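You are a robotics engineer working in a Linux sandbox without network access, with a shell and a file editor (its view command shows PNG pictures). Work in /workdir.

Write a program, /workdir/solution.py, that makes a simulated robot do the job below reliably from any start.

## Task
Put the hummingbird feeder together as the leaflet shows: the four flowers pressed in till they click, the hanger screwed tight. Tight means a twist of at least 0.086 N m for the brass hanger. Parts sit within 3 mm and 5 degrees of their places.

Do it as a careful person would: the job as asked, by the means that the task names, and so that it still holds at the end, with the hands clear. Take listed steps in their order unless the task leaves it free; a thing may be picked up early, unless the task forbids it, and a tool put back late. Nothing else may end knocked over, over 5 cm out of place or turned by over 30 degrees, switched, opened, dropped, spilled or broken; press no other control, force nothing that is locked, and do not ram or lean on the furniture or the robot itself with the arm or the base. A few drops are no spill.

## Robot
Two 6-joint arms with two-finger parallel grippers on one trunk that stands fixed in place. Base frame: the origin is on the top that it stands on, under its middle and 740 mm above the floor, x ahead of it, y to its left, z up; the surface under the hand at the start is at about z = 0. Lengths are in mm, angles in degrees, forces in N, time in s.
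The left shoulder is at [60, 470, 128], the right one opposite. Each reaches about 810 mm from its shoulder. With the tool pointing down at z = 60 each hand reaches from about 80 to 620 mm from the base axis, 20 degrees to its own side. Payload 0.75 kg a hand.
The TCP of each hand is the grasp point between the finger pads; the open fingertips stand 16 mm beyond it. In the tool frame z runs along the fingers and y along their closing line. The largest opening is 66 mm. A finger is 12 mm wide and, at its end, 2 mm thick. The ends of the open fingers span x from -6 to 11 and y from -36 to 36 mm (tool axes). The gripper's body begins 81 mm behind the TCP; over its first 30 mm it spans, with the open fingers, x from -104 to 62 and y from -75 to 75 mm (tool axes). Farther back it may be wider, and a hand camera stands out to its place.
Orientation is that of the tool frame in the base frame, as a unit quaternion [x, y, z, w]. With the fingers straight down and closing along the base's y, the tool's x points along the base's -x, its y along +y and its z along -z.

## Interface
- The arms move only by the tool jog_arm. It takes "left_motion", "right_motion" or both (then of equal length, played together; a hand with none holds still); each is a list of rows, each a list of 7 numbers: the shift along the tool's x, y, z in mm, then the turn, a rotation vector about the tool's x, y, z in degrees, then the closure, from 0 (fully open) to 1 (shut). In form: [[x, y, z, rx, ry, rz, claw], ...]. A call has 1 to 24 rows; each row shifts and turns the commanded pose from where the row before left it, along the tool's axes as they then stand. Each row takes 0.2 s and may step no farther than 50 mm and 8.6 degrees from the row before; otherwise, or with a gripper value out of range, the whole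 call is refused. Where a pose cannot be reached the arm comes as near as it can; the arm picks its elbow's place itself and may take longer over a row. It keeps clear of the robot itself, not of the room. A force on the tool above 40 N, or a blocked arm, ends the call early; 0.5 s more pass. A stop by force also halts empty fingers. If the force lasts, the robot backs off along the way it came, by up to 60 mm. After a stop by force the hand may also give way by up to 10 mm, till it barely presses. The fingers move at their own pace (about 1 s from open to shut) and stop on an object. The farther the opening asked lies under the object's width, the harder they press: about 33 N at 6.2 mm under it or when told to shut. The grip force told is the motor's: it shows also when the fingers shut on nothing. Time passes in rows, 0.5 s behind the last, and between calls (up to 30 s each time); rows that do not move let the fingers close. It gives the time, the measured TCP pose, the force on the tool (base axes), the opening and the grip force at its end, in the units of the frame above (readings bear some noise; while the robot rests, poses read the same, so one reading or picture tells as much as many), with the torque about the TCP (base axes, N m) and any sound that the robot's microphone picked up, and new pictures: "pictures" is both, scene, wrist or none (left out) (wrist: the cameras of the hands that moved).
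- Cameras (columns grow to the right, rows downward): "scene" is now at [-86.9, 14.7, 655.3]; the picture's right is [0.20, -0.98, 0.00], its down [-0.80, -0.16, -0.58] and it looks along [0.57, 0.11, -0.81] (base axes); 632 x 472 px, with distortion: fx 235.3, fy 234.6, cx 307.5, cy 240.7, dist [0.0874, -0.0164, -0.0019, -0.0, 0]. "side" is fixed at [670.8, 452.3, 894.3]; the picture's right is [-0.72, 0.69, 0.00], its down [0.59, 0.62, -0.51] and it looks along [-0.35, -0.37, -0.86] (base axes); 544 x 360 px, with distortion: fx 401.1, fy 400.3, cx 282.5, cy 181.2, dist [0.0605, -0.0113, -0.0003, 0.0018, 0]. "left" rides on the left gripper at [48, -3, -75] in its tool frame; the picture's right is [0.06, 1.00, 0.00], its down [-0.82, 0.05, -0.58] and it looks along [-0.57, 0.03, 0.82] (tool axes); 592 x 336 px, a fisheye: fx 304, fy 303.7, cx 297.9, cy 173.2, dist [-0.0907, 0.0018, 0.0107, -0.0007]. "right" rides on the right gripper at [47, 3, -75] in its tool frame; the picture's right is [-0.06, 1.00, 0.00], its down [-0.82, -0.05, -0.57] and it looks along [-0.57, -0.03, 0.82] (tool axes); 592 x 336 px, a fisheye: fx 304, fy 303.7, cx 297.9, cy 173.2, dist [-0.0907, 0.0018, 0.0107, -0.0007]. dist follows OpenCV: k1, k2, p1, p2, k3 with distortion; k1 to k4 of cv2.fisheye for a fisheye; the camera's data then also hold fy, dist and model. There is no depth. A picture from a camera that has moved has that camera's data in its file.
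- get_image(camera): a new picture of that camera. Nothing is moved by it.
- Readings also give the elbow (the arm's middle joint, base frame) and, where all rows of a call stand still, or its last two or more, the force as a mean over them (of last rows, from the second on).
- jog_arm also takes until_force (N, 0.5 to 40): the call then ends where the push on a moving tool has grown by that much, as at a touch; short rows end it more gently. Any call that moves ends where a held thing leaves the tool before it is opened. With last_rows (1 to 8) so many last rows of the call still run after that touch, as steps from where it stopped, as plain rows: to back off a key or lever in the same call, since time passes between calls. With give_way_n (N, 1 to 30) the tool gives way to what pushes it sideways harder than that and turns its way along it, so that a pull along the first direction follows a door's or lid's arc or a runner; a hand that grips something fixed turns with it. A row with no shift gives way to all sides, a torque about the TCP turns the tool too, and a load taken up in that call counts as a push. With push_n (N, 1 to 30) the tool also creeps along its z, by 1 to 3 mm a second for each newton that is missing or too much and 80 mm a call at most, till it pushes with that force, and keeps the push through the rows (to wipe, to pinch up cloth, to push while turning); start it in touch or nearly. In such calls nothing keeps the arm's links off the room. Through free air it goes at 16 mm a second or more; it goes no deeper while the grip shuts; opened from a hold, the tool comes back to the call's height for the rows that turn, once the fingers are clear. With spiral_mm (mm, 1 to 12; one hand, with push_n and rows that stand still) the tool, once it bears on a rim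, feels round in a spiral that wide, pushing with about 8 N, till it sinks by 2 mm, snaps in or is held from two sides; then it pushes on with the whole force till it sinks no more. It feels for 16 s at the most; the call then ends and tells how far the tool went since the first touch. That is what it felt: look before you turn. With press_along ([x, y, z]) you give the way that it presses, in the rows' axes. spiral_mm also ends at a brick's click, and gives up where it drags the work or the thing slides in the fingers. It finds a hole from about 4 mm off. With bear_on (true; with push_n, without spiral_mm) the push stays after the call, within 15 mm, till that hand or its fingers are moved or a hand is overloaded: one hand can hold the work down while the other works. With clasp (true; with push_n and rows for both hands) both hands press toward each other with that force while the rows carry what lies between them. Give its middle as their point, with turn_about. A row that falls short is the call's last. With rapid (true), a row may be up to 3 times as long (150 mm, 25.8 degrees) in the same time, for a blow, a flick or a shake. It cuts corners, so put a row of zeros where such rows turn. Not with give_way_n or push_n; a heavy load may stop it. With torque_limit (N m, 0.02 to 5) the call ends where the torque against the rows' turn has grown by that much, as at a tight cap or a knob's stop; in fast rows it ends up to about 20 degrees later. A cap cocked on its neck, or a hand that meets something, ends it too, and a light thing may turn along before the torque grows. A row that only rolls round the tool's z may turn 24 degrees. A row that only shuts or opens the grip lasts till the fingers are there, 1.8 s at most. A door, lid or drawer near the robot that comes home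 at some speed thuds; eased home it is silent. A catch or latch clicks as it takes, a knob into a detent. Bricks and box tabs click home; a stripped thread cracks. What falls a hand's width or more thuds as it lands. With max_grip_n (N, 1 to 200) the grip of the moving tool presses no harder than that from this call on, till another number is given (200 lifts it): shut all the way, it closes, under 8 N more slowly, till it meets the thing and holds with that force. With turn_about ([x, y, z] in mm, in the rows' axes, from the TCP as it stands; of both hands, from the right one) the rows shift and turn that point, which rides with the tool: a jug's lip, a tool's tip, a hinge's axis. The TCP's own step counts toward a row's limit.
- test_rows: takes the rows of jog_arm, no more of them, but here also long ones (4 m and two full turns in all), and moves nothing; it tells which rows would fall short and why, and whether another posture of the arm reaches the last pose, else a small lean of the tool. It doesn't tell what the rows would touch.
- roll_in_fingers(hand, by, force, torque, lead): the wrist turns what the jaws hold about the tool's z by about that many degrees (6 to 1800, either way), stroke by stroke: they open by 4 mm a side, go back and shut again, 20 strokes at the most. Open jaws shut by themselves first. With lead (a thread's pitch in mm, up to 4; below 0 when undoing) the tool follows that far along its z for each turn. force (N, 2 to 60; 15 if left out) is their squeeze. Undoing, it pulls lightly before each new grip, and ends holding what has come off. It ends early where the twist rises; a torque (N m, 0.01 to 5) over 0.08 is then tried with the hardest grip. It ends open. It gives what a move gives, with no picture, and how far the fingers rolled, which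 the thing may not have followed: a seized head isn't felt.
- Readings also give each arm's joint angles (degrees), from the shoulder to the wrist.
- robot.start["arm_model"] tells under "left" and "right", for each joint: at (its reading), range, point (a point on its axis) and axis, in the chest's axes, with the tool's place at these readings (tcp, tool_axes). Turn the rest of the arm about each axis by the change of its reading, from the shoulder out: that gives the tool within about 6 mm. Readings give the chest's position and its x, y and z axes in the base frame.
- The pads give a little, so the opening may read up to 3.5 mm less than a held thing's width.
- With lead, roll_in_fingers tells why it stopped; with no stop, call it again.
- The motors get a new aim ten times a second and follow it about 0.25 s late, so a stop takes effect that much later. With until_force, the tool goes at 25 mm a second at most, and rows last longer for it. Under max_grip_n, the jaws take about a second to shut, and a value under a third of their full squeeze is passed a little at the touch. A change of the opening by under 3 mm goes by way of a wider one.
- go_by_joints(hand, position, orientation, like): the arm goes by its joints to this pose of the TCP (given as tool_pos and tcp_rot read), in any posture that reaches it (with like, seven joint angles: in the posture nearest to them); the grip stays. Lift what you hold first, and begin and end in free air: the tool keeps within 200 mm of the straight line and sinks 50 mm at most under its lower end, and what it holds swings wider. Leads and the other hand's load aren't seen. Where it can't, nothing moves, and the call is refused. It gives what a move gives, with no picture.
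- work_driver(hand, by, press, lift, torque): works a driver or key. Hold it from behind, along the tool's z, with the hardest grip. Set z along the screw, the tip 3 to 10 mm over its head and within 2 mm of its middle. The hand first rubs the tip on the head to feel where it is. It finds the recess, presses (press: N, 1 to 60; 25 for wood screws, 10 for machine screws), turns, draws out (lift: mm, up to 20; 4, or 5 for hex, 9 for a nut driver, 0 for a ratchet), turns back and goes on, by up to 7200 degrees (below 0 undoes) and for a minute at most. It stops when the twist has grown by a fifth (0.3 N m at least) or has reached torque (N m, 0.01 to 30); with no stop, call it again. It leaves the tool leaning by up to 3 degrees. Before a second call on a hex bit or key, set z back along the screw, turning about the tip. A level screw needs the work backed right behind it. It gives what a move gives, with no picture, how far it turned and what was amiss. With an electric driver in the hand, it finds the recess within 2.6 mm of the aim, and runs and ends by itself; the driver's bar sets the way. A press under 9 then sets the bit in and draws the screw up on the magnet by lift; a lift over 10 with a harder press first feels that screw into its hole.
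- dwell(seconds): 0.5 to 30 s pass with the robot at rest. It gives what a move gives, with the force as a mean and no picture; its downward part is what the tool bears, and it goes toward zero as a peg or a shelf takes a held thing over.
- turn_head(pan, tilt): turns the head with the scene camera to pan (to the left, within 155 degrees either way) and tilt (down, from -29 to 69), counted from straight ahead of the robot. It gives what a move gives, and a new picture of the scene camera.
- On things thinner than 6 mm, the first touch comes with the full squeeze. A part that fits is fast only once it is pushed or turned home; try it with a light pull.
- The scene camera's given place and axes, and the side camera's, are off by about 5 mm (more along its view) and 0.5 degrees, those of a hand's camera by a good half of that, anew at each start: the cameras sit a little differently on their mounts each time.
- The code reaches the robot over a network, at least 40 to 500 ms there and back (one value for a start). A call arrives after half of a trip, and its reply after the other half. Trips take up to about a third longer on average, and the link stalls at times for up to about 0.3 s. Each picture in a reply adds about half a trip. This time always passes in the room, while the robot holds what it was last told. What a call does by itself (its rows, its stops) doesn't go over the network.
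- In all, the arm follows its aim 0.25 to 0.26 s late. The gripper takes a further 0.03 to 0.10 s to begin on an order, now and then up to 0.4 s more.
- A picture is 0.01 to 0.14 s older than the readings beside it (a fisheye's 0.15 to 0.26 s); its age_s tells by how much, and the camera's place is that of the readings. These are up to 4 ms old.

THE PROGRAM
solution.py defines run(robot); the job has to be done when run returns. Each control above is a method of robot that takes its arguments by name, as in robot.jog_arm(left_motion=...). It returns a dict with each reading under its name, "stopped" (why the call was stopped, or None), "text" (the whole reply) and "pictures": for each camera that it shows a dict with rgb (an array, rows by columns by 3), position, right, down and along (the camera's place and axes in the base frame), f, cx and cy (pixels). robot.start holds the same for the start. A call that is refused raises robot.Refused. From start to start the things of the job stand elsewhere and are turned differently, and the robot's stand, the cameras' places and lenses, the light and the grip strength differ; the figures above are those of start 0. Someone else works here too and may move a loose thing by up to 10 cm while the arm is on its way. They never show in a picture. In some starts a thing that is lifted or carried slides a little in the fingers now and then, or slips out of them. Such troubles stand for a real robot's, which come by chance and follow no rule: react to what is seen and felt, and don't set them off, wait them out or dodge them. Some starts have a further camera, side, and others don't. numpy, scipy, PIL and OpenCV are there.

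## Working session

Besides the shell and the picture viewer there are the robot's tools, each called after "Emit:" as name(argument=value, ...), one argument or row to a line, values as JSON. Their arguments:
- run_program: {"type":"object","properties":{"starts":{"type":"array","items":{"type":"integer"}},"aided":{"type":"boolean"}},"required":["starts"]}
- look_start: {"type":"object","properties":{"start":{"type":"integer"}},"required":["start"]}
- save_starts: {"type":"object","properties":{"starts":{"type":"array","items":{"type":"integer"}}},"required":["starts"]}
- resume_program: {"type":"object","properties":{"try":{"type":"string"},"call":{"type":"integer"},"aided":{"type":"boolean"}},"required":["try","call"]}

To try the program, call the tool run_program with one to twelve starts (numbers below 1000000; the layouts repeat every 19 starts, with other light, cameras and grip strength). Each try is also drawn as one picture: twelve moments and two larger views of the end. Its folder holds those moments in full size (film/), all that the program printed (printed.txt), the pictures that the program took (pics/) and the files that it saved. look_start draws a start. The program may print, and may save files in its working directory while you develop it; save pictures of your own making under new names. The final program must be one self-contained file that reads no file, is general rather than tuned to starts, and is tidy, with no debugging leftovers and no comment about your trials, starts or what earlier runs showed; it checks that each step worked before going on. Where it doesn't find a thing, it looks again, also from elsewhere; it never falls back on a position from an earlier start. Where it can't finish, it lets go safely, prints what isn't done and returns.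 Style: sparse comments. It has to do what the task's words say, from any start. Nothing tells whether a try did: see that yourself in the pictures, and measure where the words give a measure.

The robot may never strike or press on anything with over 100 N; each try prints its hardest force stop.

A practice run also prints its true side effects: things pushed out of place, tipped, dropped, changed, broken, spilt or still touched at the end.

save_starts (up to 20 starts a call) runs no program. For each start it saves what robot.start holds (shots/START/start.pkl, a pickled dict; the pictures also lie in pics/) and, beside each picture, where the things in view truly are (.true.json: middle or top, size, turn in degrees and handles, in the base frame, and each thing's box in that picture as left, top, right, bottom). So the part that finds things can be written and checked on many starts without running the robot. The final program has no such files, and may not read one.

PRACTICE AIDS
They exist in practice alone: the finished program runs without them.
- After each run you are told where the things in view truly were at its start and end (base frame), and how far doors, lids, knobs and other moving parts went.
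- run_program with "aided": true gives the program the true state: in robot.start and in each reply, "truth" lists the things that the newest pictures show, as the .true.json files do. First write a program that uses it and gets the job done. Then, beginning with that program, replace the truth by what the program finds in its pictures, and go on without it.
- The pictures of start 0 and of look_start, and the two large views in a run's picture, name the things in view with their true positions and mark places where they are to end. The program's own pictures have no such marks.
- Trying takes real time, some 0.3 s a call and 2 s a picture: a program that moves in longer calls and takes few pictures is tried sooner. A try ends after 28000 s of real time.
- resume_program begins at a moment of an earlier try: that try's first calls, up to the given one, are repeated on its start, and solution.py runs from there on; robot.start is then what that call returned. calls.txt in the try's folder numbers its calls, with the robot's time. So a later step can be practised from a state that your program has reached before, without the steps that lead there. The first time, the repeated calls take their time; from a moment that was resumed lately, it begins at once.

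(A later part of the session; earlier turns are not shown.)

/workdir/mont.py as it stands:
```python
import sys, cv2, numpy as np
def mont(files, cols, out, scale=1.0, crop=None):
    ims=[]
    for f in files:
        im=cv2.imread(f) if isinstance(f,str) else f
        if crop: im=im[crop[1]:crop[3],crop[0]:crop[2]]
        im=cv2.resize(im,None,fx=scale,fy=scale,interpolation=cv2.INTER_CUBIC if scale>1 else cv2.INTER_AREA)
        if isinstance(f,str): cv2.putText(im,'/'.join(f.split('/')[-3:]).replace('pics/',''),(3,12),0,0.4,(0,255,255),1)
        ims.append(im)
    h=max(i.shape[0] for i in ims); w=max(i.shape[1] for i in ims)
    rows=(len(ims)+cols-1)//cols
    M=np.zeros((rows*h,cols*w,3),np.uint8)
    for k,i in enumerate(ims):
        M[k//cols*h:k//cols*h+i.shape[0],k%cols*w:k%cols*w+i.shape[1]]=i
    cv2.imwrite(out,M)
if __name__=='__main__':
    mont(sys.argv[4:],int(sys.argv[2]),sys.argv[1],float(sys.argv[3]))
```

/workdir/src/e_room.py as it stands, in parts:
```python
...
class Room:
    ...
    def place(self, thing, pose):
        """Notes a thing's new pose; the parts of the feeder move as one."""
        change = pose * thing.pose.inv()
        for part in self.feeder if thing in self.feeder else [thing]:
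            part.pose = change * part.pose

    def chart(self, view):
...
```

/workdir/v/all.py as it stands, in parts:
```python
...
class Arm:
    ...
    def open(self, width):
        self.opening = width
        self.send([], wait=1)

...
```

```bash
cd /workdir; cat mock.py dev.py build.sh exp/logger.py exp/resume.py
```

```text
# dev: crude kinematic stand-in for the robot, to shake out the job's logic
from dev import *
COL={BASIN:(190,50,50),COVER:(170,35,35),FLOWER:(215,180,50),CUP:(30,100,50),HANGER:(160,130,55)}
class Mock:
    class Refused(Exception): pass
    def __init__(s,n,slip=0,shove=0):
        s.rng=np.random.default_rng(n); st=pickle.load(open('shots/%d/start.pkl'%(n%19),'rb')); s.st=st; s.slip,s.shove=slip,shove
        T=json.load(open(glob.glob('shots/%d/pics/*scene.true.json'%(n%19))[0]))['things']; s.things=[]; s.leaf=Pose([690,200,0],turn(UP,-90)); s.clock=0; s.calls=s.npics=0
        for t in T:
            nm=t['name'].split()[-1]; c=np.array(t['centre'])*LEVEL
            if nm=='board': s.board=upright(c,t['yaw'])
            elif nm=='leaflet': s.leaf=upright(c,t['yaw'])
            elif nm in KINDS:
                k=KINDS[nm]; tilt=min(k.tilts,key=lambda x:abs(x-t['tilt'])); s.things.append(Thing(k,k.resting(c+(16 if t['foot_top_z'][0]>10 else 0)*UP,tilt,t['yaw']-(79 if 0<tilt<90 else 90))))
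        s.basin=[t for t in s.things if t.kind is BASIN][0]; s.on=[s.basin]; s.turned=0
        s.A={}
        for h in ('left','right'):
            a=Arm.__new__(Arm); a.side=h; a.heard=''; a.chain=Chain(st['arm_model'][h],np.array(st['chest position'])); a.take(st)
            a.mount=a.chain.pose(a.q).inv()*View(st['pictures'][h]).pose; a.bias=s.rng.normal(size=6)*BIAS_SPREAD*.8; a.aim=a.q+a.chain.sag(a.q)*1.1; a.cmd=a.chain.pose(a.aim); a.play=np.zeros(6); a.held=None; a.opening=66; a.twist=0; a.force=0
            a.cam=a.mount.moved(np.r_[s.rng.normal(size=3)*1.5,s.rng.normal(size=3)*.003]); s.A[h]=a
        s.room=Room(list(s.A.values())); s.room.board=s.board; s.room.loose=s.things
        L=s.leaf.inv()(lattice(XS,YS,0)); s.room.tall=np.float32(norm(excess(abs(L[:,:2]),np.array([210,96])))).reshape(len(XS),len(YS))+8
        s.start=dict(s.reply(),arm_model=st['arm_model'],pictures={h:s.picture(h) for h in s.A}); s.start['chest position']=st['chest position']; s.bad=set()
    def reply(s,stopped=None,text='',heard=None):
        r=dict(stopped=stopped,text=text,clock=s.clock,heard=heard); s.calls+=1
        for h,a in s.A.items():
            P=a.chain.pose(a.q); r.update({h+'_tool_pos':P.p.round(1),h+'_tcp_rot':Rotation.from_matrix(P.R).as_quat().round(3),h+'_joint angles':np.insert(a.q,2,0).round(1),h+'_grip_width':a.width,h+'_torque':np.array([0,0,a.twist+s.rng.normal()*.03]),h+'_wrist_force':np.array([0,0,a.force])})
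        return r
    def picture(s,h):
        s.npics+=1; p=dict(s.st['pictures'][h]); v=View(p)
        if h=='scene':
            R=turn(EY,55)@np.array([[0,0,1],[-1,0,0],[0,-1,0.]]); told=Pose([-87,0,655],R); v.pose=told.moved(np.array([3,-4,3,.005,-.004,.003]))
        else: a=s.A[h]; told=a.chain.pose(a.q)*a.mount; v.pose=a.pose*a.cam
        H,W=v.hidden.shape; im=np.zeros((H*2,W*2,3),np.uint8); im[:]=(140,155,175); items=[]
        def px(X): return np.int32(np.clip(v.project(X)*2+.5,-4000,4000)*8)
        def poly(X,c):
            if (v.pose.inv()(X)[:,2]>5).all(): cv2.fillConvexPoly(im,cv2.convexHull(px(X)),c,8,3)
        if h=='scene':
            for i in range(14):
                for j in range(9): poly(s.leaf([[-210+30*(i+u),-96+10*(j+w),30*(j+w)] for u in (0,1) for w in (0,1)]),[(230,230,220),(170,40,40),(215,180,50)][(i+2*j)%3])
        poly(s.board(BOARD.points),(190,140,95))
        def key(t): return (t not in s.on[:2] and not (t.kind in (BASIN,COVER) and t.pose.p[2]<5), t.kind is not BASIN, t.pose.p[2]>40, -norm(t.pose.p-v.pose.p))
        def shape(S,P,c):
            for hull in S.hulls: poly(P(hull),c)
            for line,r in S.tubes:
                X=P(line); side=unit(np.cross(np.gradient(X,axis=0),X-v.pose.p))*r
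                for k in range(0,len(X)-1,3): k2=min(k+3,len(X)-1); poly(np.array([X[k]+side[k],X[k]-side[k],X[k2]+side[k2],X[k2]-side[k2]]),c)
            if (P.inv()(v.pose.p))[2]>25:
                for x,y,z,r,o in S.rims: poly(P(circle(r,z)+[x,y,0]),c if o>0 else tuple(int(u*.55) for u in c))
        for t in sorted(s.things,key=key):
            S=t.kind.shape; shape(S,t.pose,COL[t.kind])
            if S.drum: poly(t.pose(lathe((73,0),(73,30))),(215,220,230))
            if t is s.on[-1 if len(s.on)<2 else 1]: poly(s.basin.pose(BASIN.shape.inset.points),COL[HANGER])
        for a in s.A.values(): shape(fingers(a.width),a.pose,(25,25,28))
        im=cv2.GaussianBlur(cv2.resize(im,(W,H),interpolation=cv2.INTER_AREA),(0,0),.6)+s.rng.normal(size=(H,W,1))
        p.update(rgb=np.uint8(np.clip(im,0,255)),position=told.p,right=told.R[:,0].round(4),down=told.R[:,1].round(4),along=told.R[:,2].round(4)); s.lastpic=p['rgb']; return p
    def get_image(s,camera): s.clock+=.4; return dict(pictures={camera:s.picture(camera)})
    def turn_head(s,pan,tilt): s.clock+=1; return dict(s.reply(),pictures={'scene':s.picture('scene')})
    def go_by_joints(s,hand,position,orientation,like):
        a=s.A[hand]; a.cmd=Pose(position,Rotation.from_quat(orientation).as_matrix()); s.step(a,a.chain.joints(a.cmd)); s.clock+=2; return s.reply()
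    def put(s,t,P):
        D=P*t.pose.inv()
        for u in (s.on if t is s.basin else [t]): u.pose=D*u.pose
    def mouth(s,t):
        k=t.kind
        if k is BASIN or (k is FLOWER and len(s.on)<2): return None,0
        pts=s.on[1].pose(PORTS) if k is FLOWER else s.basin.pose.p[None]; d=norm((pts-t.pose.p)*LEVEL); return pts[np.argmin(d)]*LEVEL,d.min()
    def step(s,a,aim):
        a.play=np.clip(a.play+aim-a.aim,-BAND*1.1,BAND*1.1); moved=abs(aim-a.aim)>1e-3; a.aim=aim
        a.q=aim-a.play-a.chain.sag(aim)*1.1; a.force=0; t=a.held; heard=None; a.wob=getattr(a,'wob',np.zeros(6))
        if moved.any(): a.wob=np.where(moved,s.rng.normal(size=6)*.04,a.wob); a.wob[4]=s.rng.normal()*.15
        a.q=a.q+a.wob
        if t:
            old=t.pose; s.put(t,a.pose*a.in_hand); m,d=s.mouth(t); k=t.kind; shift=np.zeros(3); inside=t in s.on[1:] or (m is not None and norm((old.p-m)*LEVEL)<3 and old.p[2]<k.mouth-.3)
            low=t.pose(k.shape.points)[:,2].min(); floor=t.pose.p[2]-low
            if m is not None and (d<14 or inside):
                if inside or d<(2.4 if k is FLOWER else 1.0):
                    floor=k.seat if k is not HANGER else max(70,74-s.turned/400)
                    if t.pose.p[2]<k.mouth-.3: shift=(m-t.pose.p)*LEVEL
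                else: floor=k.mouth
            shift[2]=max(0,floor-t.pose.p[2]); a.force=.7*shift[2]
            if shift.any(): a.q=a.chain.joints(a.pose.shifted(shift),a.q[5])-a.bias; s.put(t,a.pose*a.in_hand)
            if k is FLOWER and inside and a.force>6 and t not in s.on: s.on.append(t); heard='snap'
            if k is HANGER and inside:
                s.turned=max(0,s.turned-wrap(t.pose.yaw-old.yaw)); a.twist=.08+np.clip((s.turned-1600)*.0085,0,.25)
                if s.turned>100 and t not in s.on: s.on.append(t)
        o=hand_balls(a.width); s.room.loose=[u for u in s.things if u is not t and not (t is s.basin and u in s.on) and not (norm(u.pose(u.kind.grips[0].height*UP)-a.pose.p)<45 and a.opening>0 and u.kind in (HANGER,BASIN,COVER,CUP))]
        if t and not (m is not None and d<14): o=np.vstack([o,balls(a.in_hand(lathe(*t.kind.outline,n=16)),-1)])
        g=np.r_[s.room.gaps(a.pose,o),s.room.gap_to_partner(a,a.pose,o)]; names=['table','leaflet','board','pole']+['base']*4+[u.kind.name for u in s.room.loose]+['partner']
        if g.min()<-2 and (names[np.argmin(g)],s.calls//5) not in s.bad: s.bad.add((names[np.argmin(g)],s.calls//5)); print('   TOUCH',s.calls,a.side,names[np.argmin(g)],g.min().round(1),a.pose.p,t and t.kind.name)
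        return heard
    def drop(s,a,tumble=False):
        t,a.held=a.held,None; k=t.kind; m,d=s.mouth(t); P=t.pose
        if m is not None and d<2 and P.p[2]<k.mouth-1:
            t.pose=upright(m+(P.p[2] if k is HANGER else k.seat+(2 if k is FLOWER and t not in s.on else 0))*UP,P.yaw)
            if k in (COVER,CUP) and t not in s.on: s.on.append(t)
            return
        c=P(k.shape.middle)*LEVEL; tilt=0 if P.tilt<10 or len(k.tilts)==1 else 180 if P.tilt>125 and 180 in k.tilts else k.tilts[1]
        if tumble and len(k.tilts)>1: tilt=s.rng.choice(k.tilts); c=c+s.rng.normal(size=3)*LEVEL*20
        else: print('   put',k.name,'tilt %.0f low %.1f'%(P.tilt,P(k.shape.points)[:,2].min()),c)
        z=16 if s.room.from_board(c[None])[0]<0 else 32 if len(s.on)>1 and k is not BASIN and norm(c-s.basin.pose.p)<75 else 0
        s.put(t,k.resting(c+z*UP,tilt,(s.rng.random()*360 if tumble else heading(P.axis)) if tilt%180 else P.yaw-90))
    def jog_arm(s,left_motion=None,right_motion=None):
        a=s.A['left' if left_motion else 'right']; rows=np.array(left_motion or right_motion); heard=None; json.dumps(left_motion or right_motion)
        assert 1<=len(rows)<=24 and (norm(rows[:,:3])<=50).all() and ((norm(rows[:,3:6])<=8.6)|((abs(rows[:,:5]).max(1)==0)&(abs(rows[:,5])<=24))).all() and 0<=rows[0,6]<=1,rows
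        s.clock+=.8+.2*len(rows)
        for r in rows:
            o=66*(1-r[6])
            if o==0 and a.opening>0:
                a.width=0
                for t in s.things:
                    for g in t.kind.grips:
                        e=a.pose.inv()(t.pose(g.height*UP))-g.pinch; ax=(a.pose.inv()*t.pose).axis; lean=np.degrees(np.arctan2(ax[0],-ax[2]))
                        if not a.held and abs(e[0])<4.5 and abs(e[1])<8 and abs(e[2])<4 and min(abs(wrap(lean-l)) for gg,l in t.kind.holds if gg is g)<8:
                            a.held=t; a.width=g.width; a.in_hand=(a.pose.inv()*t.pose).shifted(-e*EY)
                            if not (t.kind is HANGER and s.turned): print('   grasp',a.side,t.kind.name,e,'lean %.0f world %.0f'%(lean,angle(a.pose.axis,-UP)),'q',a.q.round())
            elif o>0:
                if a.held: s.drop(a)
                a.width=o
            a.opening=o; a.cmd=a.cmd*Pose(r[:3],exp(np.radians(r[3:6]))); aim=a.chain.joints(a.cmd,a.aim[5])
            if not ((aim>a.chain.low-[0,0,2.9,0,0,0])&(aim<a.chain.high)).all(): a.cmd=a.chain.pose(a.aim); print('   LIMIT',aim); return s.reply(text='out of reach')
            heard=s.step(a,aim) or heard
            if a.held and a.held not in s.on[1:] and a.force==0 and r[:6].any() and s.rng.random()<s.slip:
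                if s.rng.random()<.4: print('   SLIP OUT',a.held.kind.name); s.drop(a,True); a.width=0; return s.reply(stopped='the held thing left the tool')
                print('   SLIDE'); P=Pose([3,0,8]); a.in_hand=P*Pose(s.rng.normal(size=3)*[1.5,0,1.5],turn(EY,s.rng.normal()*6))*P.inv()*a.in_hand
            if s.shove and not a.held:
                for t in s.things:
                    if t not in s.on[1:] and 70<norm(t.pose.p-a.pose.p)<150 and s.rng.random()<.01:
                        for _ in range(30):
                            d=turn(UP,s.rng.random()*360)@EX*70; s.room.loose=[u for u in s.things if u is not t and not (t is s.basin and u in s.on)]
                            if s.room.gaps(Pose(t.pose.p*LEVEL+d),balls(-200*UP,t.kind.radius))[1:].min()>10 and t.pose.p[2]<10: print('   SHOVE',t.kind.name); s.put(t,t.pose.shifted(d)); s.shove-=1; break
        return s.reply(heard=heard)
if __name__=='__main__':
    import traceback
    slip,shove=float(sys.argv[1]),int(sys.argv[2])
    for n in map(int,sys.argv[3:]):
        t0=time.time(); print('== start',n); m=Mock(n,slip,shove); J=Job(m)
        try: J.run()
        except Exception: traceback.print_exc(file=sys.stdout); cv2.imwrite('v/mock.png',m.lastpic[...,::-1])
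        print('== end',n,'on',len(m.on),'turned %.0f'%m.turned,'clock %.0f calls %d pics %d real %.0f'%(m.clock,m.calls,m.npics,time.time()-t0),'bias err',max(abs(a.bias-m.A[a.side].bias).max() for a in J.arms).round(2),flush=True)
import glob,pickle,json,sys,time
exec(compile(''.join(open(f).read() for f in sorted(glob.glob('/workdir/src/[a-z]_*.py'))),'/workdir/v/all.py','exec'))
open('/workdir/v/all.py','w').write(''.join(open(f).read() for f in sorted(glob.glob('/workdir/src/[a-z]_*.py'))))
np.set_printoptions(precision=2,suppress=True,linewidth=200)
from lg import load,img,pic
from mont import mont
KINDS={k.name.split()[-1]:k for k in (BASIN,)+STEPS}
def ev(a,b): return a.error_to(b)*[1,1,1,57.3,57.3,57.3]
def draw(v,shape,pose,size=300,box=None):
    X,D,off=(np.concatenate(x) for x in zip(*[match_edges(v,q,pose,2) for q in (shape,shape.inset) if q]))
    uv=v.project(pose(shape.points)); lo=np.maximum(uv.min(0)-8,0); hi=np.minimum(uv.max(0)+8,v.rgb.shape[1::-1]); c=(lo+hi)/2; w=max(20,(hi-lo).max())
    if box: c,w=np.array(box[:2]),box[2]
    s=size/w; M=np.array([[s,0,size/2-s*c[0]],[0,s,size/2-s*c[1]]])
    im=cv2.warpAffine(np.uint8(255*(np.clip(v.rgb[...,::-1],0,255)/255)**.8),M,(size,size),flags=cv2.INTER_CUBIC)
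    for p,o in zip(v.project(pose(X)),off):
        cv2.circle(im,tuple(np.int32((M@np.r_[p,1])*16)),14,(0,255,0) if abs(o)<1 else (255,0,255),-1,cv2.LINE_AA,4)
    return im
#!/bin/bash
# usage: build.sh [extra files]
cat src/[a-z]_*.py "$@" > solution.py; python3 -m py_compile solution.py && wc -l solution.py


import pickle, time, traceback


class Logged:
    def __init__(s, robot):
        s.robot, s.start, s.Refused, s.log, s.pics, s.tag, s.arms, s.last, s.notes = robot, robot.start, robot.Refused, [], [], '', {}, robot.start, []
        s.truth = {}
        s.out = open('notes.txt', 'w')

    def __getattr__(s, name):
        def call(**k):
            r = getattr(s.robot, name)(**k)
            if 'clock' in r:
                s.last = {a: b for a, b in r.items() if a != 'pictures'}
                s.log.append(dict(call=name, args=k, tag=s.tag, r=s.last, aim={h: a.aim.copy() for h, a in s.arms.items()}, play={h: a.play.copy() for h, a in s.arms.items()}))
                extra = [l for l in r['text'].split('\n') if not l.startswith(('left_', 'right_', 'clock', 'chest', 'head pan', 'left joints allow', 'right joints allow'))]
                if extra: s.say('  >>', ' | '.join(extra))
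            for h, p in (r.get('pictures') or {}).items():
                pic = {a: b for a, b in p.items() if a != 'rgb'}
                pic['jpg'] = cv2.imencode('.jpg', p['rgb'][..., ::-1], [cv2.IMWRITE_JPEG_QUALITY, 97, cv2.IMWRITE_JPEG_SAMPLING_FACTOR, 0x111111])[1]
                s.pics.append(dict(h=h, tag=s.tag, pic=pic, truth=r.get('truth'), r=s.last, n=len(s.log), bias={h: a.bias.copy() for h, a in s.arms.items()}, mount={h: a.mount.__dict__ for h, a in s.arms.items()}, fits=[]))
            if r.get('truth'): s.seen = r['truth']
            return r
        return call

    def say(s, *a):
        with np.printoptions(precision=2, suppress=True, linewidth=200):
            print('[%d %.0fs p%d]' % (len(s.log), s.last['clock'], len(s.pics) - 1), *[round(float(x), 2) if isinstance(x, float) else x for x in a], file=s.out, flush=True)

    def true(s, name):
        return [(t['centre'], t['yaw'], t['tilt']) for t in s.seen if name in t['name']]

    def save(s):
        pickle.dump(dict(log=s.log, pics=s.pics, start={a: b for a, b in s.start.items() if a != 'pictures'}), open('log.pkl', 'wb'))


def ev(a, b):
    return a.error_to(b) * [1, 1, 1, 57.3, 57.3, 57.3]


def run(robot):
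    robot = Logged(robot)
    try:
        job(robot)
    except Exception:
        robot.say(traceback.format_exc())
    robot.save()


class Resumed:
    def __init__(s, robot, model, chest):
        s.robot, s.Refused = robot, robot.Refused
        s.start = dict(robot.start, arm_model=model)
        s.start.setdefault('chest position', chest)
        s.start['pictures'] = {h: robot.get_image(camera=h)['pictures'][h] for h in ('left', 'right')}
    def __getattr__(s, n): return getattr(s.robot, n)
```

```bash
cd /workdir; python3 - <<'E'
p='src/e_room.py'; s=open(p).read()
s=s.replace("""        for part in self.feeder if thing in self.feeder else [thing]:
            part.pose = change * part.pose
""","""        for part in self.feeder if thing in self.feeder else []:
            part.pose = change * part.pose
        thing.pose = pose
""")
open(p,'w').write(s)
E
export OMP_NUM_THREADS=1; (timeout 500 python3 mock.py 0 0 1 > v/m1.txt 2>&1 &  timeout 500 python3 mock.py 0 0 6 > v/m2.txt 2>&1; wait); cat v/m1.txt v/m2.txt
```

```text
/workdir/v/all.py:23: RuntimeWarning: overflow encountered in square
  return np.sqrt(np.square(v).sum(axis=-1))
/workdir/v/all.py:616: RuntimeWarning: invalid value encountered in scalar divide
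  lift = angle(wrist, UP) - np.degrees(np.arccos(np.clip((a * a + d * d - b * b) / (2 * a * d), -1, 1))) - self.bend
== start 1
   grasp left basin [-0.75  0.34  0.51] lean 0 world 0 q [-54.  30.  77.   3.  72.  -1.]
   put basin tilt 1 low -0.0 [221.84  31.7    0.  ]
Setback: the basin is not where it was
   grasp left cover [-0.67  0.95  0.55] lean 0 world 0 q [ -7.  -7. 138.   3.  46. -36.]
Traceback (most recent call last):
  File "/workdir/mock.py", line 138, in <module>
    try: J.run()
         ~~~~~^^
  File "/workdir/v/all.py", line 1267, in run
    if not self.attempt(self.advance, self.remaining()[0]):
           ~~~~~~~~~~~~^^^^^^^^^^^^^^^^^^^^^^^^^^^^^^^^^^^
  File "/workdir/v/all.py", line 1282, in attempt
    action(*arguments)
    ~~~~~~^^^^^^^^^^^^
  File "/workdir/v/all.py", line 1314, in advance
    self.mount(arm, target, hand)
    ~~~~~~~~~~^^^^^^^^^^^^^^^^^^^
  File "/workdir/v/all.py", line 1486, in mount
    self.enter(arm, anchor, on_anchor.shifted(depth * UP))
    ~~~~~~~~~~^^^^^^^^^^^^^^^^^^^^^^^^^^^^^^^^^^^^^^^^^^^^
  File "/workdir/v/all.py", line 1502, in enter
    self.line_up(arm, anchor, mouth.shifted(aside))
    ~~~~~~~~~~~~^^^^^^^^^^^^^^^^^^^^^^^^^^^^^^^^^^^
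  File "/workdir/v/all.py", line 1523, in line_up
    arm.line(goal, 6)
    ~~~~~~~~^^^^^^^^^
  File "/workdir/v/all.py", line 716, in line
    self.follow(path, wait, learn)
    ~~~~~~~~~~~^^^^^^^^^^^^^^^^^^^
  File "/workdir/v/all.py", line 706, in follow
    self.send(aims, wait)
    ~~~~~~~~~^^^^^^^^^^^^
  File "/workdir/v/all.py", line 689, in send
    reply = self.robot.jog_arm(**{self.side + '_motion': rows[first:first + 24]})
  File "/workdir/mock.py", line 122, in jog_arm
    heard=s.step(a,aim) or heard
          ~~~~~~^^^^^^^
  File "/workdir/mock.py", line 89, in step
    g=np.r_[s.room.gaps(a.pose,o),s.room.gap_to_partner(a,a.pose,o)]; names=['table','leaflet','board','pole']+['base']*4+[u.kind.name for u in s.room.loose]+['partner']
                                  ~~~~~~~~~~~~~~~~~~~~~^^^^^^^^^^^^
  File "/workdir/v/all.py", line 949, in gap_to_partner
    distance, nearest = cKDTree(body[:, :3]).query(poses(outline[:, :3]))
                        ~~~~~~~~~~~~~~~~~~~~~~~~~~^^^^^^^^^^^^^^^^^^^^^^^
  File "scipy/spatial/_ckdtree.pyx", line 794, in scipy.spatial._ckdtree.cKDTree.query
ValueError: 'x' must be finite, check for nan or inf values
== end 1 on 1 turned 0 clock 142 calls 54 pics 40 real 10 bias err 0.73
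== start 6
   grasp right basin [ 0.15  2.47 -0.44] lean 5 world 5 q [  51.   31.   75.   -7.   69. -131.]
   put basin tilt 71 low -18058.5 [-1428.37 -7899.37     0.  ]
Setback: the basin is not to be seen
Setback: the basin is not to be seen
Setback: the basin is not to be seen
Setback: the basin is not to be seen
Setback: the basin is not to be seen
Setback: the basin is not to be seen
Setback: the basin is not to be seen
Setback: the basin is not to be seen
Not done: cover, flower, flower, flower, flower, ant guard cup, hanger
== end 6 on 1 turned 0 clock 793 calls 294 pics 265 real 56 bias err 1.37
```

```bash
cd /workdir; python3 - <<'E'
p='mock.py'; s=open(p).read()
s=s.replace("""        for u in (s.on if t is s.basin else [t]): u.pose=D*u.pose
""","""        for u in (s.on[1:] if t is s.basin else []): u.pose=D*u.pose
        t.pose=P
""")
open(p,'w').write(s)
E
export OMP_NUM_THREADS=1; (timeout 500 python3 mock.py 0 0 1 > v/m1.txt 2>&1 &  timeout 500 python3 mock.py 0 0 6 > v/m2.txt 2>&1; wait); cat v/m1.txt v/m2.txt
```

```text
== start 1
   grasp left basin [-0.75  0.34  0.51] lean 0 world 0 q [-54.  30.  77.   3.  72.  -1.]
   put basin tilt 1 low -0.0 [221.84  31.7    0.  ]
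Setback: the basin is not where it was
   grasp left cover [-0.65  0.95  0.55] lean 0 world 0 q [ -7.  -7. 138.   3.  46. -36.]
Fitted the cover, 0.2 mm from its place.
   grasp right flower [-1.38 -0.64  0.77] lean -0 world 0 q [ 59.   9. 120.  -1.  52.   4.]
Fitted the flower, 0.2 mm from its place.
   grasp right flower [-0.07 -0.19  0.47] lean -20 world 20 q [43. 55. 41.  1. 63. -7.]
Fitted the flower, 0.1 mm from its place.
   grasp right flower [-0.05 -0.59  0.05] lean -0 world 0 q [ 31.  37.  74.  -1.  69. -12.]
Fitted the flower, 0.1 mm from its place.
   grasp right flower [-1.43 -1.1   1.05] lean -5 world 5 q [27. 26. 93. -3. 57. 22.]
Setback: no room to line up the flower
Setback: the right arm cannot reach
Setback: the right arm cannot reach
   TOUCH 135 right partner -2.4 [223.02  79.99  69.71] flower
   TOUCH 142 right partner -3.6 [220.62  80.69  56.71] None
Fitted the flower, 0.5 mm from its place.
   grasp left ant guard cup [-0.99  0.31  0.22] lean -0 world 0 q [-78.   9. 120.   3.  49. -33.]
Fitted the ant guard cup, 0.3 mm from its place.
   grasp right hanger [-1.38 -0.01  2.57] lean -0 world 0 q [ 64.  17. 100.  -1.  63. -63.]
   put hanger tilt 1 low 76.0 [222.29  32.12   0.  ]
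Setback: the hanger is not where it was
Setback: no hanger is to be seen
Setback: no hanger is to be seen
Setback: no hanger is to be seen
Setback: no hanger is to be seen
Setback: no hanger is to be seen
Setback: no hanger is to be seen
Setback: no hanger is to be seen
Not done: hanger
== end 1 on 8 turned 299 clock 1220 calls 437 pics 342 real 72 bias err 0.73
== start 6
   grasp right basin [ 0.15  2.47 -0.44] lean 5 world 5 q [  51.   31.   75.   -7.   69. -131.]
   put basin tilt 0 low -0.0 [225.5    7.42   0.  ]
Setback: the basin is not where it was
   grasp left cover [0.38 2.28 0.96] lean -1 world 1 q [-47.  26.  92.  -1.  61.  76.]
Fitted the cover, 0.2 mm from its place.
   grasp right flower [ 0.16  2.92 -0.65] lean -0 world 0 q [ 66.  13. 114.  -3.  51. -27.]
Fitted the flower, 0.3 mm from its place.
   grasp right flower [-0.5   2.14 -0.19] lean 0 world 0 q [ 54.   9. 119.  -3.  50. -40.]
Fitted the flower, 0.2 mm from its place.
   grasp right flower [-0.23  1.97 -0.43] lean 15 world 15 q [  32.   13.  115.  -16.   39. -139.]
Setback: the right arm cannot reach
Setback: the right arm cannot reach
Setback: the right arm cannot reach
Setback: the right arm cannot reach
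Setback: the right arm cannot reach
Fitted the flower, 0.1 mm from its place.
   grasp right flower [-0.54  2.37 -0.43] lean 5 world 5 q [ 13.  21. 101.   2.  53. 119.]
Fitted the flower, 2.5 mm from its place.
   TOUCH 168 left pole -3.9 [111.99  96.29 178.29] None
   grasp left ant guard cup [-0.11  2.44  0.99] lean 0 world 1 q [-73.   3. 128.  -0.  47.  -1.]
Fitted the ant guard cup, 0.6 mm from its place.
   grasp right hanger [-0.71  1.8   0.53] lean 0 world 0 q [ 50. -16. 141.  -3.  53.  65.]
Setback: the hanger does not sit right
Setback: the hanger does not sit right
Fitted the hanger, 1.9 mm from its place.
The feeder is put together.
== end 6 on 8 turned 1638 clock 835 calls 363 pics 159 real 38 bias err 1.87
```

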